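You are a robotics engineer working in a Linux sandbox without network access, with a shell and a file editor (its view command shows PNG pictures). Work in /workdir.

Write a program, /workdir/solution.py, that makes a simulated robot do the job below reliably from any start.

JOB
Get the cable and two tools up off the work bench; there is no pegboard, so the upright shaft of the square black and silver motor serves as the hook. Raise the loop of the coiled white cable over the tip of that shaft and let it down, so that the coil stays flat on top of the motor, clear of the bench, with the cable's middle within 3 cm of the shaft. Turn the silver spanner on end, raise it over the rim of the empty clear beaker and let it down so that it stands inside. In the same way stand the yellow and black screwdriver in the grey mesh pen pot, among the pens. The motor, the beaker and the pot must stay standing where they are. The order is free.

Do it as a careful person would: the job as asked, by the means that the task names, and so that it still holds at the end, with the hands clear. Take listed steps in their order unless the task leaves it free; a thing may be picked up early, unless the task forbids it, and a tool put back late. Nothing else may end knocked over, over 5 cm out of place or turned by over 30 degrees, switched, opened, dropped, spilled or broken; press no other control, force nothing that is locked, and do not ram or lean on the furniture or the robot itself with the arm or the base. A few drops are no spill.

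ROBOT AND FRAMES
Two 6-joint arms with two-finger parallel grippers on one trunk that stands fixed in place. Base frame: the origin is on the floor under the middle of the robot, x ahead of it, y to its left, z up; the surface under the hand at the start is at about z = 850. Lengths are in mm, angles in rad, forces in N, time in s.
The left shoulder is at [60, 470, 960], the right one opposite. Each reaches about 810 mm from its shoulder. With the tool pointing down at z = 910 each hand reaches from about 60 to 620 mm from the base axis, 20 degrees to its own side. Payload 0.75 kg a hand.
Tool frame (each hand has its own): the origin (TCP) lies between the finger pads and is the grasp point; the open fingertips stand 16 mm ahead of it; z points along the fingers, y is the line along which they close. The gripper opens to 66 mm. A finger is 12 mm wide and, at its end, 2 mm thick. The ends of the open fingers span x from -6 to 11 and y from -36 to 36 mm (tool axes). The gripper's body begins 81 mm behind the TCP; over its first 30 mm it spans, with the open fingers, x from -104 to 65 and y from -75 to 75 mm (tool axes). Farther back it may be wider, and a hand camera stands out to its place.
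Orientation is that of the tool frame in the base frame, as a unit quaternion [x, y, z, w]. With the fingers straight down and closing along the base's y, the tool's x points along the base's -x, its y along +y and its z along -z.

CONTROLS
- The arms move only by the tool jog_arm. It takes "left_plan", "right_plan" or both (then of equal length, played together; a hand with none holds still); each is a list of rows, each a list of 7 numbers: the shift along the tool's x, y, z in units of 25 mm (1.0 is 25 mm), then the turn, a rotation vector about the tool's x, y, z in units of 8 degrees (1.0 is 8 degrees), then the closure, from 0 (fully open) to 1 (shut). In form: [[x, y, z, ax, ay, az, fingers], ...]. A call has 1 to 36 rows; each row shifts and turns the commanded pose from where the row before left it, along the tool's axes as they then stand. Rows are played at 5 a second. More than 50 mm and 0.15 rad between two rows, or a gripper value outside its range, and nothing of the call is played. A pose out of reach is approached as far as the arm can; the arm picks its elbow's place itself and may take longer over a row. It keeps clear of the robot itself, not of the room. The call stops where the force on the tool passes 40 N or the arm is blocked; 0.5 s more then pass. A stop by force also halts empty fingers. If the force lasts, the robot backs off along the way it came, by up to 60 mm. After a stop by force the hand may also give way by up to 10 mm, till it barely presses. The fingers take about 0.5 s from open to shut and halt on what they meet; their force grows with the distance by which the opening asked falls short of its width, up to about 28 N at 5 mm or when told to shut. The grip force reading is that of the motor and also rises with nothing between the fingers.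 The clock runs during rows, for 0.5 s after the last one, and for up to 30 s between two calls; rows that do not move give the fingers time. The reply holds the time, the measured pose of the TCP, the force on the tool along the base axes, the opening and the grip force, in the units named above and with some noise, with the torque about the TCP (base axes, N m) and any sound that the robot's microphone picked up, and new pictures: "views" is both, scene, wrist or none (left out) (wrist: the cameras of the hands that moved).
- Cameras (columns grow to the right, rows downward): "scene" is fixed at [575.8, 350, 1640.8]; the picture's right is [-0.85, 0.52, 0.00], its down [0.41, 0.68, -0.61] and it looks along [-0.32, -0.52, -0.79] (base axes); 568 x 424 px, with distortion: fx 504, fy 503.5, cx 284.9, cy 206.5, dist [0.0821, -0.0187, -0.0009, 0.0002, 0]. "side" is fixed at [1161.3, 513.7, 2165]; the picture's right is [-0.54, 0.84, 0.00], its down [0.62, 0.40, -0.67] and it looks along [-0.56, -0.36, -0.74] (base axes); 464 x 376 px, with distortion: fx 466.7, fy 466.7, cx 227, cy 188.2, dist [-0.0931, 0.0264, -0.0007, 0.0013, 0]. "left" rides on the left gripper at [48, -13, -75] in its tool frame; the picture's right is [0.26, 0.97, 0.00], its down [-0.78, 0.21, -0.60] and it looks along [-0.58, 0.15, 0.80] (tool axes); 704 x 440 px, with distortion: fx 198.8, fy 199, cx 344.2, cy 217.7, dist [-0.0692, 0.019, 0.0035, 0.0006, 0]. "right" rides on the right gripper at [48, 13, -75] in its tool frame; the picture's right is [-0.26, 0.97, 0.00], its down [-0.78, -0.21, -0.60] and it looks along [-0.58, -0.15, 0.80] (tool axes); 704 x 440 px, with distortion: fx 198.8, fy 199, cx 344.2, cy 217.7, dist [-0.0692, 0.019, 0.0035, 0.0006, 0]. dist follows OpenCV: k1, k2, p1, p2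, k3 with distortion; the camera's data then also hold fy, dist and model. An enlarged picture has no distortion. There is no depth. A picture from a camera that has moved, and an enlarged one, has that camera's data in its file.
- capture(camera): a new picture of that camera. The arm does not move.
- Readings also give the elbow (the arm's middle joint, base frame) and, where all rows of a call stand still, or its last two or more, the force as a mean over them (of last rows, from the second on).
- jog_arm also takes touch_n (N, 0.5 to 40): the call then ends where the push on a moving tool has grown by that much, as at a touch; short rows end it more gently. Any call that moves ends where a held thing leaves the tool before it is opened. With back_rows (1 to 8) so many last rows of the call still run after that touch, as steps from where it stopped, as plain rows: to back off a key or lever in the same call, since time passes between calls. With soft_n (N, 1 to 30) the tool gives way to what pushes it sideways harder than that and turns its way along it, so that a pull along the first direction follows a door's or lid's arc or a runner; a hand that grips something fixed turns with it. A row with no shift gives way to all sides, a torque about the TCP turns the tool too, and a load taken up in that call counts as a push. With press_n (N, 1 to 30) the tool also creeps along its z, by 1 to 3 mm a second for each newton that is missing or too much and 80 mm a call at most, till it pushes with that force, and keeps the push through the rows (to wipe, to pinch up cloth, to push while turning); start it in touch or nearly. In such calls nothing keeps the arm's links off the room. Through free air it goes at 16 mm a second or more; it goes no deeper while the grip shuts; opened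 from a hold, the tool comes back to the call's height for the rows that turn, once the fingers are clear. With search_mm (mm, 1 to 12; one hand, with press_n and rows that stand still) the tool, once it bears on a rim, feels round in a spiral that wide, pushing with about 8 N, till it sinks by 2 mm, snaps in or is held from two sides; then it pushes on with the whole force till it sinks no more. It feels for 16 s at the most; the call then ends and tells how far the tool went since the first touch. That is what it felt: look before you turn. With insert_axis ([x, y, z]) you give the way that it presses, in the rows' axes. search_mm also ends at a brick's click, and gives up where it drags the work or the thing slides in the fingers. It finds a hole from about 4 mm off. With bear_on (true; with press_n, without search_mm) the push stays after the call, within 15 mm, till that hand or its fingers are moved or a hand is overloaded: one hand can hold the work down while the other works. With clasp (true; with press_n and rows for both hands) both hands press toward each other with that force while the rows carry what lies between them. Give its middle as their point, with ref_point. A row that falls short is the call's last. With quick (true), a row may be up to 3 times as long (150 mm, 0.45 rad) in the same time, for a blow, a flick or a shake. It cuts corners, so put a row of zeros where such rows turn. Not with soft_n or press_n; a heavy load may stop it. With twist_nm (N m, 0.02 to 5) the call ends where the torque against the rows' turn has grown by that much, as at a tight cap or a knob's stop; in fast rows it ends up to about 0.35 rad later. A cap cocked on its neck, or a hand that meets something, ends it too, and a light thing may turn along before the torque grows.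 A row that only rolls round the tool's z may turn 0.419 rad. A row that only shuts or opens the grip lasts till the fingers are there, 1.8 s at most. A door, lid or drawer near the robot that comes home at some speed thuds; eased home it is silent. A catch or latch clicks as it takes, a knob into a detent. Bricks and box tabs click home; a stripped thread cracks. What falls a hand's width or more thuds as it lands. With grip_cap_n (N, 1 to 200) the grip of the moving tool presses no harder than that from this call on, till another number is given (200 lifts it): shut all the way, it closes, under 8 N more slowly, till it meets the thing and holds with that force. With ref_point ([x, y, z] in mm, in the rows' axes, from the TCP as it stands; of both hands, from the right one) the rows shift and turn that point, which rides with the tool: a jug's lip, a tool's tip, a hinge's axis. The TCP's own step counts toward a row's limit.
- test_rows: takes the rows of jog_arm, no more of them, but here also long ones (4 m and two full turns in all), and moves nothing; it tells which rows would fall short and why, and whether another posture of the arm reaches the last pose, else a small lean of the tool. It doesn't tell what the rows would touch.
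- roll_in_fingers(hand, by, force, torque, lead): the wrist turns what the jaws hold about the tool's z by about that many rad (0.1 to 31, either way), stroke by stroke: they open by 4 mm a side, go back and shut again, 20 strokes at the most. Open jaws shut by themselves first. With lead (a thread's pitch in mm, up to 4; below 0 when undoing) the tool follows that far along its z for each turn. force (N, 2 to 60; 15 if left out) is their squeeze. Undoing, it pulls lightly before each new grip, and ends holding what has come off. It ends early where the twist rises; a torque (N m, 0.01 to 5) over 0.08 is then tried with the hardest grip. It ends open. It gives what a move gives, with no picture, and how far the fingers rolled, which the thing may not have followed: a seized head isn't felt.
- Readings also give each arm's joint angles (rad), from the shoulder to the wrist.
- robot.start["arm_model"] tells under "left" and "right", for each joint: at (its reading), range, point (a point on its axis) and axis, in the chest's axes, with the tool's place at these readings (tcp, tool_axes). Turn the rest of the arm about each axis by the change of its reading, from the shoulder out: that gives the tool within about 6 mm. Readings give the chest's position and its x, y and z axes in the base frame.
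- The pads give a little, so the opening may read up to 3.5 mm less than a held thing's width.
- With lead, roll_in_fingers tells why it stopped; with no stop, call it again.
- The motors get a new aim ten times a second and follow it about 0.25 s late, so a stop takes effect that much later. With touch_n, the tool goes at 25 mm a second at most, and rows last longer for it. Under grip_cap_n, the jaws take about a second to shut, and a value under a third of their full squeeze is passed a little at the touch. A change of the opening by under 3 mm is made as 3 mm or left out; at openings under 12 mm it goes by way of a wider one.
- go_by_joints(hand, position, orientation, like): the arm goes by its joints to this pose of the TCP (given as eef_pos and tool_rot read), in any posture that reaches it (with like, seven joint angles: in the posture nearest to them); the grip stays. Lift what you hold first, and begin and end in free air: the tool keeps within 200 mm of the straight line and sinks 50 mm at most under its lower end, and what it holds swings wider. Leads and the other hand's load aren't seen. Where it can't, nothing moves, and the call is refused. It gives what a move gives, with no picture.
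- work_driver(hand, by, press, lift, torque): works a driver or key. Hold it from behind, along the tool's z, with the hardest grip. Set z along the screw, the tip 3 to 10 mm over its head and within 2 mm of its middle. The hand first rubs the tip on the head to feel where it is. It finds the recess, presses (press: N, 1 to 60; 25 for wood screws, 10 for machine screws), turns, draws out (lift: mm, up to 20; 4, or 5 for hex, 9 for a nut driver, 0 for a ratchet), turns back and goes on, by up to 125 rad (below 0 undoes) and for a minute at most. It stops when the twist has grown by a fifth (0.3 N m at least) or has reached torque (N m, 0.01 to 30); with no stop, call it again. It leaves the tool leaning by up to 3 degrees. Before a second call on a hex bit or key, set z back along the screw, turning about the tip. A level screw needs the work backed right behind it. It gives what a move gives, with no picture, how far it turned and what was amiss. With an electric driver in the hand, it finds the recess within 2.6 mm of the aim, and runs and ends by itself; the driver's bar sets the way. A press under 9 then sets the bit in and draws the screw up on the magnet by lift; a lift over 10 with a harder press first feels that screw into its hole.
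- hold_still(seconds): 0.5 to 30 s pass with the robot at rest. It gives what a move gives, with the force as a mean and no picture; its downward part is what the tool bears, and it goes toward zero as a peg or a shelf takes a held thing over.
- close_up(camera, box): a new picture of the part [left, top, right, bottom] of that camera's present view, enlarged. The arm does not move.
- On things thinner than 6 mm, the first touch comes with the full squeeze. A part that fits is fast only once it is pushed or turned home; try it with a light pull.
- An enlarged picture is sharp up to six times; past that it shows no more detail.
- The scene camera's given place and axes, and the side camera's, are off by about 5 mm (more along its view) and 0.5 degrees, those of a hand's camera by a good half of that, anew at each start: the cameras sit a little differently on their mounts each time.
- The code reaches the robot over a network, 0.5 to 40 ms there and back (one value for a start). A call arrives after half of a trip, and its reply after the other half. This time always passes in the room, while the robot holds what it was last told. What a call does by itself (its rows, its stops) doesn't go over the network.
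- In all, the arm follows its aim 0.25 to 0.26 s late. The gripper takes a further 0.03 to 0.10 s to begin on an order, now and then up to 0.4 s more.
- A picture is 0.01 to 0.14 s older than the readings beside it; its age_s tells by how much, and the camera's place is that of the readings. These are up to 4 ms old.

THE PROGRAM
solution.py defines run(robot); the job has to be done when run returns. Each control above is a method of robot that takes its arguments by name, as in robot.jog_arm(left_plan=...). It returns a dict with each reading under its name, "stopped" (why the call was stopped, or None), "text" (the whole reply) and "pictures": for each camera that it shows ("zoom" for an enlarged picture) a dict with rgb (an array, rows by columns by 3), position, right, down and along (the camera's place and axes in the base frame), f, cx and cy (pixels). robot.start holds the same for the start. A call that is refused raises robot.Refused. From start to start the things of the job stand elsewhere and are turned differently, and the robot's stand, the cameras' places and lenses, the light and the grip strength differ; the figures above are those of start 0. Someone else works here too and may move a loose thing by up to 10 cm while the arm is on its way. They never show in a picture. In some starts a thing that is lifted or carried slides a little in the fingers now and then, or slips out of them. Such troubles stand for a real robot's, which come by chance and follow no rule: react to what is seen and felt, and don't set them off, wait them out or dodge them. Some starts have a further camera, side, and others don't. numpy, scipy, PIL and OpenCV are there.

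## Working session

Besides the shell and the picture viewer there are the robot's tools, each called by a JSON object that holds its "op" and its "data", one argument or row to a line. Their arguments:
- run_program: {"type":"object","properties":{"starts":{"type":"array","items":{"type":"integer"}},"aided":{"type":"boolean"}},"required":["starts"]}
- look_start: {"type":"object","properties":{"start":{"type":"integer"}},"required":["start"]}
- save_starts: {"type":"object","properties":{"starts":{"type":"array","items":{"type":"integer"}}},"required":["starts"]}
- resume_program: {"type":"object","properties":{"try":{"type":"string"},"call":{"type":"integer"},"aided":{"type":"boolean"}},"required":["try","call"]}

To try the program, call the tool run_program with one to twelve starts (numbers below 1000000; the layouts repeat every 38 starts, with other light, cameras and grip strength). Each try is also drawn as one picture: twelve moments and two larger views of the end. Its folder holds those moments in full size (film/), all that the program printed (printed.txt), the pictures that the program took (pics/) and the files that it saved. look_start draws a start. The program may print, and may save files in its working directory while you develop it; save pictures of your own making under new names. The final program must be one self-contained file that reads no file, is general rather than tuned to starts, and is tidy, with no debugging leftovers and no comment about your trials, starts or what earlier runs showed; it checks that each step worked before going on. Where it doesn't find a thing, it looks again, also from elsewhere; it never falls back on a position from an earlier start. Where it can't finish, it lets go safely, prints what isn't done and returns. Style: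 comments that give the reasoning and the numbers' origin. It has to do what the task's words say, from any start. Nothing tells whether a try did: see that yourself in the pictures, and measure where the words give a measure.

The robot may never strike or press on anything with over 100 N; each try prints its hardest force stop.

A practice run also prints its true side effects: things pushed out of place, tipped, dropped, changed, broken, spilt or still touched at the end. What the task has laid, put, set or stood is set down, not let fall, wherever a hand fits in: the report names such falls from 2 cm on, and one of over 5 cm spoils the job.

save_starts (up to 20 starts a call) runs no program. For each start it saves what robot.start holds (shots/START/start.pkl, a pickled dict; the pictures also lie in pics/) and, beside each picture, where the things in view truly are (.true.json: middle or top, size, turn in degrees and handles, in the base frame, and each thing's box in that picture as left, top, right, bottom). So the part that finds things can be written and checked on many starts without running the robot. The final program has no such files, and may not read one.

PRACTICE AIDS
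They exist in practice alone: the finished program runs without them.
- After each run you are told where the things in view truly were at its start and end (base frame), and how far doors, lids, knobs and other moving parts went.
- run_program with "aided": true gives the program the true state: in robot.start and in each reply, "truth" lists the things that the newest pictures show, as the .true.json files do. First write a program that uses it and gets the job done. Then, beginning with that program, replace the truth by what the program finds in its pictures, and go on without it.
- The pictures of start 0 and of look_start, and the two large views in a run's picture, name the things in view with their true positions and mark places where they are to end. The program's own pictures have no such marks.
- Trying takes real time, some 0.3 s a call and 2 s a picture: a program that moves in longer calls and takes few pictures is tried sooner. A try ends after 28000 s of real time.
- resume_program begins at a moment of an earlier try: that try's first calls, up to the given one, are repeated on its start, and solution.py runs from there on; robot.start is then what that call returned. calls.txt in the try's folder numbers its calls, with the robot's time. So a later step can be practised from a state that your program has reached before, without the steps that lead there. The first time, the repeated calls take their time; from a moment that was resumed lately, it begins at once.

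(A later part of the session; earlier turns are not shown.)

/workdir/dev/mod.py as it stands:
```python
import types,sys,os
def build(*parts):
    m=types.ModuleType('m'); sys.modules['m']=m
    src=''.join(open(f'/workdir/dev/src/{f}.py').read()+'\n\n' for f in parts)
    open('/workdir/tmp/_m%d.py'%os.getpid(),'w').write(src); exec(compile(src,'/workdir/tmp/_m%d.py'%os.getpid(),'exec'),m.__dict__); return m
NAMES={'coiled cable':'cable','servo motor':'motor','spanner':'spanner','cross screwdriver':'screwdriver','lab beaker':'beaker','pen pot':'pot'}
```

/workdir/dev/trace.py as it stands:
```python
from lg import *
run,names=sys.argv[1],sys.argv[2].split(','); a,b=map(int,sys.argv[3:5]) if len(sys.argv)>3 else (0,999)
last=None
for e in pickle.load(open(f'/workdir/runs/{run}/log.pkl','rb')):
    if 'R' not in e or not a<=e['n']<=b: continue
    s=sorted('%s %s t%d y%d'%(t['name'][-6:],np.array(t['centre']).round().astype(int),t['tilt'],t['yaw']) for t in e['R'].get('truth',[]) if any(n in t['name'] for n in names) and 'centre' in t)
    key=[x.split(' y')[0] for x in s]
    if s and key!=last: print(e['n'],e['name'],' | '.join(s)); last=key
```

```bash
cd /workdir/dev; for s in 343 381 382 406; do echo == $s; python lg.py 036_start$s 0 400 q | grep -B2 "print Setback" | cut -c1-230; done; echo; python lg.py 036_start402 0 70 q | cut -c1-220; for s in 343 381 413 395 406 386 382 399 402 416; do python lg.py 036_start$s 0 400 q | grep "below" | cut -c1-100; done; python trace.py 036_start413 screwdriver,pot 100 200 | tail -8
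```

```text
== 343
     # lookout cable True <262 -175 856 az-88 el0> [[0.95 <276 -166 856 az-90 el0>] [0.86 <279 -166 856 az-95 el0>] [0.84 <269 -167 856 az-84 el0>]] P <165 -216 1023 az-157 el-32>  TRUE [ 264 -195  857] -90
     # hover cable 0.14 1.00 <262 -175 856 az-90 el0> <275 -181 856 az-78 el0> P <249 -148 918 az-160 el-32> 0.64  TRUE [ 338 -195  857] -84
     # print Setback: the cable is no longer under the hand. 
== 381
     # lookout cable True <255 -172 856 az-88 el0> [[0.95 <272 -175 856 az-88 el0>] [0.82 <276 -175 856 az-93 el0>] [0.77 <266 -176 856 az-82 el0>]] P <237 -203 1022 az-118 el-11>  TRUE [ 264 -195  857] -90
     # hover cable 0.23 1.00 <255 -172 856 az-88 el0> <273 -191 856 az-79 el0> P <228 -157 917 az-118 el-12> 0.70  TRUE [ 318 -205  857] -91
     # print Setback: the cable is no longer under the hand. 
== 382
     # lookout cable True <383 100 856 az-89 el0> [[1.01 <393 105 856 az-94 el0>] [0.98 <390 104 856 az-90 el0>] [0.65 <400 104 856 az-103 el0>]] P <302 33 1028 az-139 el-32>  TRUE [386  88 857] -90
     # hover cable 0.13 0.94 <383 100 856 az-94 el0> <380 124 856 az-104 el0> P <361 123 914 az-144 el-31> 0.90  TRUE [423 177 857] -109
     # print Setback: the cable is no longer under the hand. 
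== 406
     # lookout spanner True <313 -291 854 az92 el0> [[0.85 <323 -312 854 az92 el0>] [0.48 <326 -318 854 az87 el0>] [0.44 <332 -306 854 az100 el0>]] P <313 -291 1026 az92 el0>  TRUE [ 316 -291  854] -88
     # hover spanner 0.17 0.84 <313 -291 854 az92 el0> <292 -299 854 az99 el0> P <313 -322 914 az92 el0> 0.31  TRUE [ 292 -206  854] -89
     # print Setback: the spanner is no longer under the hand. 

     # lookout cable True <347 -39 856 az-89 el0> [[0.98 <350 -43 856 az-92 el0>] [0.82 <356 -44 856 az-98 el0>] [0.80 <346 -43 856 az-86 el0>]] P <437 -138 1024 az-38 el-38>  TRUE [348 -60 857] -90
     # hover cable 0.76 0.83 <347 -39 856 az-92 el0> <341 -35 856 az-91 el0> P <374 -22 919 az-42 el-37> 0.75  TRUE [348 -60 857] -90
     # down cable -0.32 <372 -21 867 az-41 el-38> <372 -21 867 az-41 el-38>  TRUE [348 -60 857] -90
     # hover cable 0.55 0.78 <347 -39 856 az-91 el0> <348 -39 856 az-88 el0> P <372 -21 867 az-41 el-38> 0.56  TRUE [348 -60 857] -90
     # shut cable 12.50 <371 -21 867 az-41 el-38>  TRUE [350 -62 857] -86
     # sight cable 0.89 1.39 2 <542 16 972 az149 el0> <537 13 966 az151 el0> <534 22 850 az82 el0> [P P] False <546 -15 983 az-160 el-38>  TRUE [521  21 968] 152
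     # print Setback: the hand cannot bring the cable to its place as it holds it. 
     # lookout cable True <347 -40 856 az-88 el0> [[0.98 <349 -45 856 az-93 el0>] [0.88 <346 -45 856 az-89 el0>] [0.74 <356 -47 856 az-100 el0>]] P <413 -153 1024 az-58 el-37>  TRUE [349 -61 857] -90
     # hover cable 0.68 0.78 <347 -40 856 az-93 el0> <341 -36 856 az-89 el0> P <376 -33 916 az-63 el-38> 0.68  TRUE [349 -61 857] -90
     # down cable -0.12 <376 -32 867 az-59 el-38> <378 -29 867 az-59 el-38>  TRUE [349 -61 857] -90
     # hover cable 0.54 0.72 <347 -40 856 az-89 el0> <349 -42 856 az-97 el0> P <378 -29 867 az-59 el-38> 0.50  TRUE [349 -61 857] -90
     # down cable 0.40 <377 -36 867 az-67 el-38> <380 -34 867 az-67 el-39>  TRUE [349 -61 857] -90
     # hover cable 0.47 0.72 <347 -40 856 az-97 el0> <347 -42 856 az-97 el0> P <380 -34 867 az-67 el-39> 0.47  TRUE [349 -61 857] -90
     # shut cable 12.50 <380 -33 867 az-67 el-39>  TRUE [353 -63 857] -86
     # sight cable 0.53 0.89 1 <545 21 973 az179 el0> <541 17 973 az-168 el4> <534 22 850 az80 el0> [P] False <554 -9 984 az-150 el-37>  TRUE [521  12 972] -168
     # below cable 0.43 [ 0.6 -0.7 -2. ] P  TRUE [521  12 972] -168
     # lowered cable 0.29 <561 -3 940 az-142 el-40> <561 -1 940 az-143 el-41>  TRUE [526  20 928] -165
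     # below cable 0.54 [0.1 4.  8. ] P  TRUE [506 -44 979] -172
     # below cable 0.38 [-3.9  0.9  2. ] P  TRUE [513 -45 966] -167
     # below cable 0.43 [ 0.6 -0.7 -2. ] P  TRUE [521  12 972] -168
130 jog_arm driver [383 181 999] t84 y-155 | en pot [382 161 899] t0 y178
131 jog_arm driver [ 381  185 1000] t83 y-158 | en pot [382 161 899] t0 y178
132 jog_arm driver [379 180 967] t83 y-157 | en pot [382 161 899] t0 y178
133 jog_arm driver [378 178 955] t84 y-157 | en pot [382 161 899] t0 y178
134 jog_arm driver [377 177 951] t84 y-156 | en pot [382 161 899] t0 y178
135 jog_arm driver [377 177 951] t83 y-156 | en pot [382 161 899] t0 y178
138 jog_arm driver [381 185 946] t94 y-147 | en pot [382 161 899] t0 y178
139 jog_arm driver [381 186 946] t95 y-147 | en pot [382 161 899] t0 y178
```

{"op": "run_program", "data": {
  "starts": [421,422,425,426,427,429,431,432,434],
  "aided": true
}}

```text
start 421: the program ran to its end; ended at 266 s after 146 calls; force stops 1, the hardest at 45 N; side effects: none; picture: runs/037_start421/film.png
truly, at the start (base frame, mm): coiled cable middle [311.0, 1.0, 857.0], turned -90.0 degrees; servo motor middle [455.0, -15.0, 897.0], turned 112.0 degrees; spanner middle [405.0, -193.0, 854.0], turned 172.0 degrees; beaker top [383.0, -297.0, 854.0], turned -117.0 degrees; cross screwdriver middle [321.0, 330.0, 865.0], turned -77.0 degrees; pen pot top [313.0, 117.0, 854.0], turned 87.0 degrees; ballpoint pen middle [311.0, 89.0, 924.0], turned 87.0 degrees; ballpoint pen middle [290.0, 133.0, 924.0], turned 86.0 degrees; ballpoint pen middle [338.0, 130.0, 924.0], turned 87.0 degrees; pen pot middle [313.0, 117.0, 899.0], turned 87.0 degrees; lab beaker middle [384.0, -295.0, 897.0], turned -117.0 degrees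; wooden ball middle [516.0, 149.0, 879.0], turned -90.0 degrees; turntable switch middle [522.0, -180.0, 905.0], turned to -25.0 degrees (shut -25.0, open 25.0); blue ball middle [516.0, 225.0, 882.0], turned -90.0 degrees; red ball middle [516.0, 301.0, 884.0], turned -90.0 degrees; ball tray middle [554.0, 225.0, 863.0], turned -90.0 degrees
truly, at the end (base frame, mm): coiled cable middle [444.0, -19.0, 927.0], turned -126.0 degrees; servo motor middle [455.0, -15.0, 897.0], turned 112.0 degrees; spanner middle [395.0, -310.0, 929.0], turned 141.0 degrees; beaker top [383.0, -297.0, 854.0], turned -117.0 degrees; cross screwdriver middle [311.0, 135.0, 942.0], turned -81.0 degrees; pen pot top [313.0, 117.0, 854.0], turned 87.0 degrees; ballpoint pen middle [290.0, 133.0, 924.0], turned 86.0 degrees; ballpoint pen middle [338.0, 130.0, 924.0], turned 87.0 degrees; lab beaker middle [384.0, -295.0, 897.0], turned -117.0 degrees; ballpoint pen middle [312.0, 89.0, 924.0], turned 87.0 degrees; pen pot middle [313.0, 117.0, 899.0], turned 87.0 degrees; hex key middle [324.0, -450.0, 853.0], turned -90.0 degrees; speed dial middle [528.0, -330.0, 910.0], turned to -50.0 degrees (shut -50.0, open 50.0); red ball middle [516.0, 301.0, 884.0], turned -90.0 degrees; blue ball middle [516.0, 225.0, 882.0], turned -90.0 degrees; turntable switch middle [522.0, -180.0, 905.0], turned to -25.0 degrees (shut -25.0, open 25.0)
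truly, parts that move: turntable switch turns from -25 (shut) to 25 (open) degrees: -25 at the start, -25 to -25 on the way, -25 at the end; speed dial turns from -50 (shut) to 50 (open) degrees: -50 at the start, -50 to -50 on the way, -50 at the end; reset button slides from 0 (shut) to 4 (open) mm: -0 at the start, -0 to -0 on the way, -0 at the end; roll timer switch turns from -25 (shut) to 25 (open) degrees: -25 at the start, -25 to -25 on the way, -25 at the end; grey bench drawer slides from 0 (shut) to 330 (open) mm: 0 at the start, 0 to 0 on the way, 0 at the end; touch meter switch turns from -25 (shut) to 25 (open) degrees: 25 at the start, 25 to 25 on the way, 25 at the end; turntable platter turns from 0 (shut) to 360 (open) degrees: 0 at the start, 0 to 0 on the way, 0 at the end; zero button slides from 0 (shut) to 4 (open) mm: -0 at the start, -0 to -0 on the way, -0 at the end
The cable is in its place at the motor.
The spanner is in its place at the beaker.
The screwdriver is in its place at the pot.

start 422: the program ran to its end; ended at 361 s after 218 calls; force stops 0; side effects: none; picture: runs/037_start422/film.png
truly, at the start (base frame, mm): coiled cable middle [321.0, -82.0, 857.0], turned -90.0 degrees; servo motor middle [416.0, -63.0, 897.0], turned -176.0 degrees; spanner middle [367.0, -288.0, 854.0], turned -128.0 degrees; beaker top [497.0, -345.0, 854.0], turned -72.0 degrees; cross screwdriver middle [420.0, 138.0, 865.0], turned -141.0 degrees; ballpoint pen middle [505.0, -43.0, 924.0], turned 98.0 degrees; ballpoint pen middle [553.0, -37.0, 924.0], turned 98.0 degrees; ballpoint pen middle [535.0, -82.0, 924.0], turned 98.0 degrees; pen pot middle [531.0, -54.0, 899.0], turned 98.0 degrees; wooden ball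 middle [567.0, 49.0, 879.0], turned -90.0 degrees; blue ball middle [567.0, 125.0, 882.0], turned -90.0 degrees; red ball middle [567.0, 201.0, 884.0], turned -90.0 degrees; lab beaker middle [496.0, -343.0, 897.0], turned -72.0 degrees; ball tray middle [605.0, 125.0, 863.0], turned -90.0 degrees; turntable switch middle [572.0, -280.0, 905.0], turned to -25.0 degrees (shut -25.0, open 25.0); grey bench drawer middle [471.0, 186.0, 724.0], slid to 0.0 (shut 0.0, open 330.0)
truly, at the end (base frame, mm): coiled cable middle [414.0, -70.0, 927.0], turned -102.0 degrees; servo motor middle [416.0, -63.0, 897.0], turned -176.0 degrees; spanner middle [515.0, -349.0, 929.0], turned 172.0 degrees; beaker top [496.0, -345.0, 854.0], turned -72.0 degrees; cross screwdriver middle [527.0, -40.0, 945.0], turned -124.0 degrees; pen pot top [531.0, -58.0, 854.0], turned 100.0 degrees; bead jar middle [340.0, 580.0, 901.0], turned -90.0 degrees; lab beaker middle [496.0, -343.0, 897.0], turned -72.0 degrees; hex key middle [375.0, -550.0, 853.0], turned -90.0 degrees; turntable switch middle [572.0, -280.0, 905.0], turned to -25.0 degrees (shut -25.0, open 25.0); chequered calibration board middle [470.0, 580.0, 913.0], turned -90.0 degrees; bench scale tare button middle [564.0, 345.0, 869.0], slid to -0.0 (shut 0.0, open 2.0); ballpoint pen middle [535.0, -86.0, 924.0], turned 100.0 degrees
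truly, parts that move: turntable switch turns from -25 (shut) to 25 (open) degrees: -25 at the start, -25 to -25 on the way, -25 at the end; grey bench drawer slides from 0 (shut) to 330 (open) mm: 0 at the start, 0 to 0 on the way, 0 at the end; speed dial turns from -50 (shut) to 50 (open) degrees: -50 at the start, -50 to -50 on the way, -50 at the end; bench scale tare button slides from 0 (shut) to 2 (open) mm: -0 at the start, -0 to -0 on the way, -0 at the end; roll timer switch turns from -25 (shut) to 25 (open) degrees: -25 at the start, -25 to -25 on the way, -25 at the end; reset button slides from 0 (shut) to 4 (open) mm: -0 at the start, -0 to -0 on the way, -0 at the end; touch meter switch turns from -25 (shut) to 25 (open) degrees: 25 at the start, 25 to 25 on the way, 25 at the end; turntable platter turns from 0 (shut) to 360 (open) degrees: 0 at the start, 0 to 0 on the way, 0 at the end
Setback: the screwdriver could not be brought into place.
The cable is in its place at the motor.
The spanner is in its place at the beaker.
The screwdriver is in its place at the pot.

start 425: the program ran to its end; ended at 243 s after 143 calls; force stops 0; side effects: none; picture: runs/037_start425/film.png
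truly, at the start (base frame, mm): coiled cable middle [349.0, 42.0, 857.0], turned -90.0 degrees; servo motor middle [451.0, -55.0, 897.0], turned 36.0 degrees; spanner middle [264.0, -344.0, 854.0], turned -93.0 degrees; beaker top [416.0, -235.0, 854.0], turned -24.0 degrees; cross screwdriver middle [266.0, 195.0, 865.0], turned -97.0 degrees; pen pot top [415.0, 174.0, 854.0], turned -144.0 degrees; ballpoint pen middle [389.0, 185.0, 924.0], turned -144.0 degrees; ballpoint pen middle [418.0, 146.0, 924.0], turned -145.0 degrees; ballpoint pen middle [438.0, 191.0, 924.0], turned -144.0 degrees; pen pot middle [415.0, 174.0, 899.0], turned -144.0 degrees; lab beaker middle [414.0, -234.0, 897.0], turned -24.0 degrees; wooden ball middle [552.0, 80.0, 879.0], turned -90.0 degrees; blue ball middle [552.0, 156.0, 882.0], turned -90.0 degrees; red ball middle [552.0, 232.0, 884.0], turned -90.0 degrees; turntable switch middle [522.0, -280.0, 905.0], turned to -25.0 degrees (shut -25.0, open 25.0); ball tray middle [590.0, 156.0, 863.0], turned -90.0 degrees
truly, at the end (base frame, mm): coiled cable middle [452.0, -66.0, 927.0], turned -91.0 degrees; servo motor middle [453.0, -58.0, 897.0], turned 37.0 degrees; spanner middle [431.0, -246.0, 929.0], turned 149.0 degrees; beaker top [416.0, -235.0, 854.0], turned -24.0 degrees; cross screwdriver middle [407.0, 188.0, 941.0], turned -55.0 degrees; pen pot top [418.0, 171.0, 854.0], turned -144.0 degrees; ballpoint pen middle [392.0, 181.0, 924.0], turned -144.0 degrees; lab beaker middle [415.0, -234.0, 897.0], turned -24.0 degrees; jar lid middle [290.0, 580.0, 949.0], turned -90.0 degrees; ballpoint pen middle [441.0, 187.0, 924.0], turned -144.0 degrees; ballpoint pen middle [421.0, 143.0, 924.0], turned -144.0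 degrees; pen pot middle [418.0, 171.0, 899.0], turned -144.0 degrees; bead jar middle [290.0, 580.0, 901.0], turned -90.0 degrees; hex key middle [360.0, -519.0, 853.0], turned -90.0 degrees; turntable switch middle [522.0, -280.0, 905.0], turned to -25.0 degrees (shut -25.0, open 25.0); chequered calibration board middle [420.0, 580.0, 913.0], turned -90.0 degrees
truly, parts that move: turntable switch turns from -25 (shut) to 25 (open) degrees: -25 at the start, -25 to -25 on the way, -25 at the end; roll timer switch turns from -25 (shut) to 25 (open) degrees: -25 at the start, -25 to -25 on the way, -25 at the end; bench scale tare button slides from 0 (shut) to 2 (open) mm: -0 at the start, -0 to -0 on the way, -0 at the end; reset button slides from 0 (shut) to 4 (open) mm: -0 at the start, -0 to -0 on the way, -0 at the end; speed dial turns from -50 (shut) to 50 (open) degrees: -50 at the start, -50 to -50 on the way, -50 at the end; touch meter switch turns from -25 (shut) to 25 (open) degrees: 25 at the start, 25 to 25 on the way, 25 at the end; turntable platter turns from 0 (shut) to 360 (open) degrees: 0 at the start, 0 to 0 on the way, 0 at the end
The cable is in its place at the motor.
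The spanner is in its place at the beaker.
The screwdriver is in its place at the pot.

start 426: the program ran to its end; ended at 385 s after 242 calls; force stops 0; side effects: none; picture: runs/037_start426/film.png
truly, at the start (base frame, mm): coiled cable middle [261.0, 73.0, 857.0], turned -90.0 degrees; servo motor middle [417.0, 35.0, 897.0], turned -58.0 degrees; spanner middle [398.0, -97.0, 854.0], turned 5.0 degrees; beaker top [410.0, -226.0, 854.0], turned -159.0 degrees; cross screwdriver middle [330.0, 226.0, 865.0], turned -90.0 degrees; pen pot top [421.0, 206.0, 854.0], turned 52.0 degrees; ballpoint pen middle [411.0, 232.0, 924.0], turned 51.0 degrees; ballpoint pen middle [449.0, 202.0, 924.0], turned 52.0 degrees; ballpoint pen middle [403.0, 184.0, 924.0], turned 52.0 degrees; pen pot middle [421.0, 206.0, 899.0], turned 52.0 degrees; blue ball middle [552.0, 241.0, 882.0], turned -90.0 degrees; red ball middle [552.0, 317.0, 884.0], turned -90.0 degrees; wooden ball middle [552.0, 165.0, 879.0], turned -90.0 degrees; ball tray middle [590.0, 241.0, 863.0], turned -90.0 degrees; steel ball middle [628.0, 241.0, 874.0], turned -90.0 degrees; lab beaker middle [412.0, -225.0, 897.0], turned -159.0 degrees
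truly, at the end (base frame, mm): coiled cable middle [404.0, 22.0, 927.0], turned -112.0 degrees; servo motor middle [417.0, 35.0, 897.0], turned -58.0 degrees; spanner middle [414.0, -208.0, 929.0], turned -97.0 degrees; beaker top [410.0, -226.0, 854.0], turned -159.0 degrees; cross screwdriver middle [433.0, 196.0, 943.0], turned 140.0 degrees; lab beaker middle [412.0, -226.0, 897.0], turned -159.0 degrees; ballpoint pen middle [403.0, 225.0, 923.0], turned 54.0 degrees; hex key middle [360.0, -434.0, 853.0], turned -90.0 degrees; bead jar middle [290.0, 730.0, 901.0], turned -90.0 degrees; ballpoint pen middle [396.0, 206.0, 922.0], turned 53.0 degrees; chequered calibration board middle [420.0, 730.0, 913.0], turned -90.0 degrees; ballpoint pen middle [449.0, 203.0, 924.0], turned 52.0 degrees; pen pot middle [421.0, 206.0, 899.0], turned 52.0 degrees; slotted board foot middle [420.0, 730.0, 865.0], turned -90.0 degrees; speed dial middle [528.0, -280.0, 910.0], turned to -50.0 degrees (shut -50.0, open 50.0); red ball middle [552.0, 317.0, 884.0], turned -90.0 degrees
truly, parts that move: turntable switch turns from -25 (shut) to 25 (open) degrees: -25 at the start, -25 to -25 on the way, -25 at the end; speed dial turns from -50 (shut) to 50 (open) degrees: -50 at the start, -50 to -50 on the way, -50 at the end; roll timer switch turns from -25 (shut) to 25 (open) degrees: -25 at the start, -25 to -25 on the way, -25 at the end; grey bench drawer slides from 0 (shut) to 330 (open) mm: 0 at the start, 0 to 0 on the way, 0 at the end; reset button slides from 0 (shut) to 4 (open) mm: -0 at the start, -0 to -0 on the way, -0 at the end; bench scale tare button slides from 0 (shut) to 2 (open) mm: -0 at the start, -0 to -0 on the way, -0 at the end; turntable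 platter turns from 0 (shut) to 360 (open) degrees: 0 at the start, 0 to 0 on the way, 0 at the end; touch meter switch turns from -25 (shut) to 25 (open) degrees: 25 at the start, 25 to 25 on the way, 25 at the end
Setback: the cable is not between the fingers.
Setback: the cable could not be brought into place.
The cable is in its place at the motor.
The spanner is in its place at the beaker.
The screwdriver is in its place at the pot.

start 427: the program ran to its end; ended at 305 s after 183 calls; force stops 0; side effects: none; picture: runs/037_start427/film.png
truly, at the start (base frame, mm): coiled cable middle [294.0, -100.0, 857.0], turned -90.0 degrees; servo motor middle [462.0, -34.0, 897.0], turned -62.0 degrees; spanner middle [294.0, -378.0, 854.0], turned 170.0 degrees; beaker top [418.0, -190.0, 854.0], turned 2.0 degrees; cross screwdriver middle [298.0, 189.0, 865.0], turned -66.0 degrees; pen pot top [457.0, 81.0, 854.0], turned -70.0 degrees; lab beaker middle [416.0, -190.0, 897.0], turned 2.0 degrees; ballpoint pen middle [439.0, 59.0, 924.0], turned -69.0 degrees; ballpoint pen middle [447.0, 107.0, 924.0], turned -70.0 degrees; turntable switch middle [522.0, -280.0, 905.0], turned to -25.0 degrees (shut -25.0, open 25.0); ballpoint pen middle [485.0, 76.0, 924.0], turned -70.0 degrees; pen pot middle [457.0, 81.0, 899.0], turned -70.0 degrees; reset button middle [630.0, -165.0, 899.0], slid to -0.0 (shut 0.0, open 4.0); speed dial middle [528.0, -430.0, 910.0], turned to -50.0 degrees (shut -50.0, open 50.0); roll timer switch middle [623.0, -95.0, 900.0], turned to -25.0 degrees (shut -25.0, open 25.0); wooden ball middle [588.0, 49.0, 879.0], turned -90.0 degrees
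truly, at the end (base frame, mm): coiled cable middle [458.0, -45.0, 927.0], turned -119.0 degrees; servo motor middle [462.0, -34.0, 897.0], turned -62.0 degrees; spanner middle [430.0, -204.0, 929.0], turned 133.0 degrees; beaker top [418.0, -190.0, 854.0], turned 2.0 degrees; cross screwdriver middle [442.0, 93.0, 945.0], turned 31.0 degrees; pen pot top [462.0, 84.0, 854.0], turned -72.0 degrees; lab beaker middle [416.0, -190.0, 897.0], turned 2.0 degrees; jar lid middle [290.0, 580.0, 949.0], turned -90.0 degrees; bead jar middle [290.0, 580.0, 901.0], turned -90.0 degrees; ballpoint pen middle [453.0, 111.0, 924.0], turned -72.0 degrees; turntable switch middle [522.0, -280.0, 905.0], turned to -25.0 degrees (shut -25.0, open 25.0); ballpoint pen middle [444.0, 64.0, 923.0], turned -75.0 degrees; speed dial middle [528.0, -430.0, 910.0], turned to -50.0 degrees (shut -50.0, open 50.0); hex key middle [396.0, -550.0, 853.0], turned -90.0 degrees; bench scale tare button middle [514.0, 345.0, 869.0], slid to -0.0 (shut 0.0, open 2.0); pen pot middle [462.0, 84.0, 899.0], turned -72.0 degrees
truly, parts that move: turntable switch turns from -25 (shut) to 25 (open) degrees: -25 at the start, -25 to -25 on the way, -25 at the end; reset button slides from 0 (shut) to 4 (open) mm: -0 at the start, -0 to -0 on the way, -0 at the end; speed dial turns from -50 (shut) to 50 (open) degrees: -50 at the start, -50 to -50 on the way, -50 at the end; roll timer switch turns from -25 (shut) to 25 (open) degrees: -25 at the start, -25 to -25 on the way, -25 at the end; bench scale tare button slides from 0 (shut) to 2 (open) mm: -0 at the start, -0 to -0 on the way, -0 at the end; grey bench drawer slides from 0 (shut) to 330 (open) mm: 0 at the start, 0 to 0 on the way, 0 at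 the end; touch meter switch turns from -25 (shut) to 25 (open) degrees: 25 at the start, 25 to 25 on the way, 25 at the end; zero button slides from 0 (shut) to 4 (open) mm: -0 at the start, -0 to -0 on the way, -0 at the end
Setback: the cable is not between the fingers.
Setback: the right arm was stopped in row 12 (right hand): the held thing left the tool; the commanded pose is now the measured one.
The cable is in its place at the motor.
The spanner is in its place at the beaker.
The screwdriver is in its place at the pot.

start 429: the program ran to its end; ended at 247 s after 136 calls; force stops 0; side effects: none; picture: runs/037_start429/film.png
truly, at the start (base frame, mm): coiled cable middle [295.0, -26.0, 857.0], turned -90.0 degrees; servo motor middle [520.0, -77.0, 897.0], turned -57.0 degrees; spanner middle [347.0, -155.0, 854.0], turned 176.0 degrees; beaker top [484.0, -232.0, 854.0], turned 13.0 degrees; cross screwdriver middle [406.0, 318.0, 865.0], turned -126.0 degrees; pen pot top [483.0, 114.0, 854.0], turned -74.0 degrees; lab beaker middle [482.0, -232.0, 897.0], turned 13.0 degrees; ballpoint pen middle [464.0, 94.0, 924.0], turned -74.0 degrees; ballpoint pen middle [475.0, 141.0, 924.0], turned -74.0 degrees; turntable switch middle [572.0, -180.0, 905.0], turned to -25.0 degrees (shut -25.0, open 25.0); ballpoint pen middle [510.0, 107.0, 924.0], turned -75.0 degrees; pen pot middle [483.0, 114.0, 899.0], turned -74.0 degrees; speed dial middle [578.0, -330.0, 910.0], turned to -50.0 degrees (shut -50.0, open 50.0); hex key middle [410.0, -422.0, 853.0], turned -90.0 degrees; reset button middle [680.0, -65.0, 899.0], slid to -0.0 (shut 0.0, open 4.0); roll timer switch middle [673.0, 5.0, 900.0], turned to -25.0 degrees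 (shut -25.0, open 25.0)
truly, at the end (base frame, mm): coiled cable middle [515.0, -79.0, 927.0], turned 160.0 degrees; servo motor middle [520.0, -77.0, 897.0], turned -57.0 degrees; spanner middle [501.0, -239.0, 929.0], turned 161.0 degrees; beaker top [484.0, -232.0, 854.0], turned 13.0 degrees; cross screwdriver middle [482.0, 95.0, 941.0], turned 88.0 degrees; pen pot top [483.0, 114.0, 854.0], turned -74.0 degrees; hex key middle [410.0, -422.0, 853.0], turned -90.0 degrees; ballpoint pen middle [476.0, 142.0, 924.0], turned -74.0 degrees; lab beaker middle [482.0, -232.0, 897.0], turned 13.0 degrees; ballpoint pen middle [463.0, 95.0, 924.0], turned -74.0 degrees; pen pot middle [483.0, 114.0, 899.0], turned -74.0 degrees; ballpoint pen middle [510.0, 108.0, 924.0], turned -75.0 degrees; speed dial middle [578.0, -330.0, 910.0], turned to -50.0 degrees (shut -50.0, open 50.0)
truly, parts that move: turntable switch turns from -25 (shut) to 25 (open) degrees: -25 at the start, -25 to -25 on the way, -25 at the end; speed dial turns from -50 (shut) to 50 (open) degrees: -50 at the start, -50 to -50 on the way, -50 at the end; reset button slides from 0 (shut) to 4 (open) mm: -0 at the start, -0 to -0 on the way, -0 at the end; roll timer switch turns from -25 (shut) to 25 (open) degrees: -25 at the start, -25 to -25 on the way, -25 at the end; grey bench drawer slides from 0 (shut) to 330 (open) mm: 0 at the start, 0 to 0 on the way, 0 at the end; turntable platter turns from 0 (shut) to 360 (open) degrees: 0 at the start, 0 to 0 on the way, 0 at the end; touch meter switch turns from -25 (shut) to 25 (open) degrees: 25 at the start, 25 to 25 on the way, 25 at the end; zero button slides from 0 (shut) to 4 (open) mm: -0 at the start, -0 to -0 on the way, -0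 at the end
The cable is in its place at the motor.
The spanner is in its place at the beaker.
The screwdriver is in its place at the pot.

start 431: the program ran to its end; ended at 335 s after 196 calls; force stops 0; side effects: none; picture: runs/037_start431/film.png
truly, at the start (base frame, mm): coiled cable middle [383.0, -86.0, 857.0], turned -90.0 degrees; servo motor middle [498.0, 6.0, 897.0], turned 51.0 degrees; spanner middle [263.0, -219.0, 854.0], turned 101.0 degrees; beaker top [455.0, -227.0, 854.0], turned -7.0 degrees; cross screwdriver middle [338.0, 313.0, 865.0], turned 7.0 degrees; pen pot top [414.0, 217.0, 854.0], turned 61.0 degrees; ballpoint pen middle [400.0, 192.0, 924.0], turned 61.0 degrees; ballpoint pen middle [400.0, 241.0, 924.0], turned 61.0 degrees; ballpoint pen middle [442.0, 218.0, 924.0], turned 62.0 degrees; pen pot middle [414.0, 217.0, 899.0], turned 61.0 degrees; lab beaker middle [453.0, -227.0, 897.0], turned -7.0 degrees; wooden ball middle [552.0, 131.0, 879.0], turned -90.0 degrees; blue ball middle [552.0, 207.0, 882.0], turned -90.0 degrees; turntable switch middle [522.0, -230.0, 905.0], turned to -25.0 degrees (shut -25.0, open 25.0); red ball middle [552.0, 283.0, 884.0], turned -90.0 degrees; ball tray middle [590.0, 207.0, 863.0], turned -90.0 degrees
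truly, at the end (base frame, mm): coiled cable middle [493.0, -68.0, 927.0], turned -105.0 degrees; servo motor middle [496.0, -60.0, 897.0], turned 54.0 degrees; spanner middle [464.0, -244.0, 929.0], turned 122.0 degrees; beaker top [455.0, -227.0, 854.0], turned -7.0 degrees; cross screwdriver middle [401.0, 212.0, 944.0], turned 48.0 degrees; pen pot top [416.0, 218.0, 854.0], turned 60.0 degrees; ballpoint pen middle [402.0, 242.0, 924.0], turned 59.0 degrees; ballpoint pen middle [404.0, 198.0, 921.0], turned 56.0 degrees; ballpoint pen middle [444.0, 218.0, 924.0], turned 60.0 degrees; pen pot middle [416.0, 218.0, 899.0], turned 60.0 degrees; lab beaker middle [453.0, -227.0, 897.0], turned -7.0 degrees; hex key middle [360.0, -468.0, 853.0], turned -90.0 degrees; jar lid middle [290.0, 630.0, 949.0], turned -90.0 degrees; turntable switch middle [522.0, -230.0, 905.0], turned to -25.0 degrees (shut -25.0, open 25.0); speed dial middle [528.0, -380.0, 910.0], turned to -50.0 degrees (shut -50.0, open 50.0); bead jar middle [290.0, 630.0, 901.0], turned -90.0 degrees
truly, parts that move: turntable switch turns from -25 (shut) to 25 (open) degrees: -25 at the start, -25 to -25 on the way, -25 at the end; speed dial turns from -50 (shut) to 50 (open) degrees: -50 at the start, -50 to -50 on the way, -50 at the end; reset button slides from 0 (shut) to 4 (open) mm: -0 at the start, -0 to -0 on the way, -0 at the end; roll timer switch turns from -25 (shut) to 25 (open) degrees: -25 at the start, -25 to -25 on the way, -25 at the end; touch meter switch turns from -25 (shut) to 25 (open) degrees: 25 at the start, 25 to 25 on the way, 25 at the end; turntable platter turns from 0 (shut) to 360 (open) degrees: 0 at the start, 0 to 0 on the way, 0 at the end; bench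 scale tare button slides from 0 (shut) to 2 (open) mm: -0 at the start, -0 to -0 on the way, -0 at the end
Setback: the hand cannot bring the cable to its place as it holds it.
Setback: the right arm was stopped in row 7 (right hand): the held thing left the tool; the commanded pose is now the measured one.
The cable is in its place at the motor.
The spanner is in its place at the beaker.
The screwdriver is in its place at the pot.

start 432: the program ran to its end; ended at 236 s after 137 calls; force stops 0; side effects: none; picture: runs/037_start432/film.png
truly, at the start (base frame, mm): coiled cable middle [292.0, 12.0, 857.0], turned -90.0 degrees; servo motor middle [550.0, 59.0, 897.0], turned 22.0 degrees; spanner middle [291.0, -158.0, 854.0], turned 166.0 degrees; beaker top [458.0, -157.0, 854.0], turned 141.0 degrees; cross screwdriver middle [289.0, 219.0, 865.0], turned 95.0 degrees; pen pot top [425.0, 245.0, 854.0], turned -174.0 degrees; ballpoint pen middle [413.0, 220.0, 924.0], turned -174.0 degrees; ballpoint pen middle [408.0, 268.0, 924.0], turned -173.0 degrees; ballpoint pen middle [453.0, 248.0, 924.0], turned -174.0 degrees; pen pot middle [425.0, 245.0, 899.0], turned -174.0 degrees; lab beaker middle [459.0, -158.0, 897.0], turned 141.0 degrees; turntable switch middle [522.0, -180.0, 905.0], turned to -25.0 degrees (shut -25.0, open 25.0); blue ball middle [552.0, 254.0, 882.0], turned -90.0 degrees; wooden ball middle [552.0, 178.0, 879.0], turned -90.0 degrees; red ball middle [552.0, 330.0, 884.0], turned -90.0 degrees; ball tray middle [590.0, 254.0, 863.0], turned -90.0 degrees
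truly, at the end (base frame, mm): coiled cable middle [542.0, 53.0, 927.0], turned -118.0 degrees; servo motor middle [550.0, 59.0, 897.0], turned 22.0 degrees; spanner middle [473.0, -170.0, 928.0], turned 143.0 degrees; beaker top [458.0, -157.0, 854.0], turned 140.0 degrees; cross screwdriver middle [437.0, 255.0, 944.0], turned -154.0 degrees; ballpoint pen middle [408.0, 268.0, 924.0], turned -173.0 degrees; ballpoint pen middle [414.0, 219.0, 924.0], turned -174.0 degrees; ballpoint pen middle [452.0, 246.0, 924.0], turned -170.0 degrees; hex key middle [360.0, -421.0, 853.0], turned -90.0 degrees; pen pot middle [425.0, 245.0, 899.0], turned -174.0 degrees; lab beaker middle [460.0, -158.0, 897.0], turned 140.0 degrees; speed dial middle [528.0, -330.0, 910.0], turned to -50.0 degrees (shut -50.0, open 50.0); turntable switch middle [522.0, -180.0, 905.0], turned to -25.0 degrees (shut -25.0, open 25.0); jar lid middle [290.0, 680.0, 949.0], turned -90.0 degrees; touch meter switch middle [533.0, -472.0, 910.0], turned to 25.0 degrees (shut -25.0, open 25.0); red ball middle [552.0, 330.0, 884.0], turned -90.0 degrees
truly, parts that move: turntable switch turns from -25 (shut) to 25 (open) degrees: -25 at the start, -25 to -25 on the way, -25 at the end; speed dial turns from -50 (shut) to 50 (open) degrees: -50 at the start, -50 to -50 on the way, -50 at the end; reset button slides from 0 (shut) to 4 (open) mm: -0 at the start, -0 to -0 on the way, -0 at the end; roll timer switch turns from -25 (shut) to 25 (open) degrees: -25 at the start, -25 to -25 on the way, -25 at the end; touch meter switch turns from -25 (shut) to 25 (open) degrees: 25 at the start, 25 to 25 on the way, 25 at the end; grey bench drawer slides from 0 (shut) to 330 (open) mm: 0 at the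 start, 0 to 0 on the way, 0 at the end; turntable platter turns from 0 (shut) to 360 (open) degrees: 0 at the start, 0 to 0 on the way, 0 at the end; bench scale tare button slides from 0 (shut) to 2 (open) mm: -0 at the start, -0 to -0 on the way, -0 at the end
The cable is in its place at the motor.
The spanner is in its place at the beaker.
The screwdriver is in its place at the pot.

start 434: the program ran to its end; ended at 246 s after 149 calls; force stops 0; side effects: none; picture: runs/037_start434/film.png
truly, at the start (base frame, mm): coiled cable middle [414.0, -55.0, 857.0], turned -90.0 degrees; servo motor middle [509.0, -15.0, 897.0], turned -18.0 degrees; spanner middle [354.0, -214.0, 854.0], turned -76.0 degrees; beaker top [495.0, -218.0, 854.0], turned 69.0 degrees; cross screwdriver middle [312.0, 303.0, 865.0], turned 88.0 degrees; pen pot top [415.0, 110.0, 854.0], turned 152.0 degrees; ballpoint pen middle [391.0, 96.0, 924.0], turned 151.0 degrees; ballpoint pen middle [414.0, 138.0, 924.0], turned 152.0 degrees; ballpoint pen middle [440.0, 97.0, 924.0], turned 152.0 degrees; pen pot middle [415.0, 110.0, 899.0], turned 152.0 degrees; lab beaker middle [494.0, -220.0, 897.0], turned 69.0 degrees; wooden ball middle [533.0, 149.0, 879.0], turned -90.0 degrees; turntable switch middle [572.0, -180.0, 905.0], turned to -25.0 degrees (shut -25.0, open 25.0); blue ball middle [533.0, 225.0, 882.0], turned -90.0 degrees; speed dial middle [578.0, -330.0, 910.0], turned to -50.0 degrees (shut -50.0, open 50.0); hex key middle [341.0, -450.0, 853.0], turned -90.0 degrees
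truly, at the end (base frame, mm): coiled cable middle [514.0, -26.0, 927.0], turned -89.0 degrees; servo motor middle [509.0, -15.0, 897.0], turned -18.0 degrees; spanner middle [512.0, -224.0, 929.0], turned 166.0 degrees; cross screwdriver middle [399.0, 125.0, 945.0], turned 10.0 degrees; pen pot top [415.0, 110.0, 854.0], turned 152.0 degrees; ballpoint pen middle [415.0, 138.0, 924.0], turned 152.0 degrees; hex key middle [341.0, -450.0, 853.0], turned -90.0 degrees; ballpoint pen middle [391.0, 95.0, 924.0], turned 151.0 degrees; ballpoint pen middle [440.0, 96.0, 924.0], turned 152.0 degrees; pen pot middle [415.0, 110.0, 899.0], turned 152.0 degrees; lab beaker middle [494.0, -220.0, 897.0], turned 69.0 degrees; red ball middle [533.0, 301.0, 884.0], turned -90.0 degrees; blue ball middle [533.0, 225.0, 882.0], turned -90.0 degrees; speed dial middle [578.0, -330.0, 910.0], turned to -50.0 degrees (shut -50.0, open 50.0); wooden ball middle [533.0, 149.0, 879.0], turned -90.0 degrees
truly, parts that move: turntable switch turns from -25 (shut) to 25 (open) degrees: -25 at the start, -25 to -25 on the way, -25 at the end; speed dial turns from -50 (shut) to 50 (open) degrees: -50 at the start, -50 to -50 on the way, -50 at the end; reset button slides from 0 (shut) to 4 (open) mm: -0 at the start, -0 to -0 on the way, -0 at the end; roll timer switch turns from -25 (shut) to 25 (open) degrees: -25 at the start, -25 to -25 on the way, -25 at the end; touch meter switch turns from -25 (shut) to 25 (open) degrees: 25 at the start, 25 to 25 on the way, 25 at the end; turntable platter turns from 0 (shut) to 360 (open) degrees: 0 at the start, 0 to 0 on the way, 0 at the end; grey bench drawer slides from 0 (shut) to 330 (open) mm: 0 at the start, 0 to 0 on the way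, 0 at the end
Setback: the cable is no longer under the hand.
The cable is in its place at the motor.
The spanner is in its place at the beaker.
The screwdriver is in its place at the pot.
```

```bash
cd /workdir/dev; ls; cat mk.sh; wc -l src/*.py; ls ../ | head -80
```

```text
aided.py
base0.py
bd.py
bias.py
cab.py
cab2.py
cab3.py
cases.py
cb.py
cnt.py
conv.py
crops.py
dbg.py
downs.py
ds.py
ed.py
ev.py
ev2.py
ev2r.py
evglob.py
exp1.py
exp2.py
fin.py
geo.py
grips.py
gw.py
hand.py
hit.py
hov.py
hov2.py
hov3.py
hov4.py
hv.py
inhand.py
ip.py
ip2.py
ip3.py
lg.py
logger.py
mk.sh
mod.py
only.sh
park.py
park2.py
park3.py
park4.py
pens.py
plantest.py
pt.py
rel.py
rel2.py
rel3.py
rel4.py
rel5.py
roll.py
sb.py
sfm.py
sg.py
sg2.py
sg3.py
slips.py
spot.py
src
src_old1
src_v11
src_v15
src_v21
src_v25
src_v30
src_v33
src_v9
st.py
sv.py
sv2.py
t1.py
t2.py
t3.py
t4.py
t5.py
t6.py
t7.py
t8.py
tc.py
td.py
tf.py
tf2.py
tf3.py
tn.py
tr.py
trace.py
tune.py
util.py
worst.py
wv.py
wv2.py
wv3.py
zv.py
#!/bin/bash
# usage: mk.sh [log|scene|final]
cd /workdir/dev
python - "$1" <<'PY'
import sys,re
s='\n\n'.join(open(f'src/{f}.py').read() for f in 'a_geom b_see c_arm d_plan e_job'.split())
if sys.argv[1]=='final': s=re.sub(r'^ *(def )?note\(.*\n','',s,flags=re.M)
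else:
    s=s.replace('print(f"Setback: {trouble}.")','print(f"Setback: {trouble}." if isinstance(trouble,Setback) else _tb.format_exc())')
    s+=open('logger.py').read()
    if sys.argv[1]=='scene': s=s.replace('\n_SCENE_ONLY=False','\n_SCENE_ONLY=True')
open('../solution.py','w').write(s)
PY
python -m py_compile ../solution.py && wc -l ../solution.py
  234 src/a_geom.py
  446 src/b_see.py
  140 src/c_arm.py
  338 src/d_plan.py
  577 src/e_job.py
 1735 total
__pycache__
dev
pics
runs
shots
solution.py
start0
tmp
```

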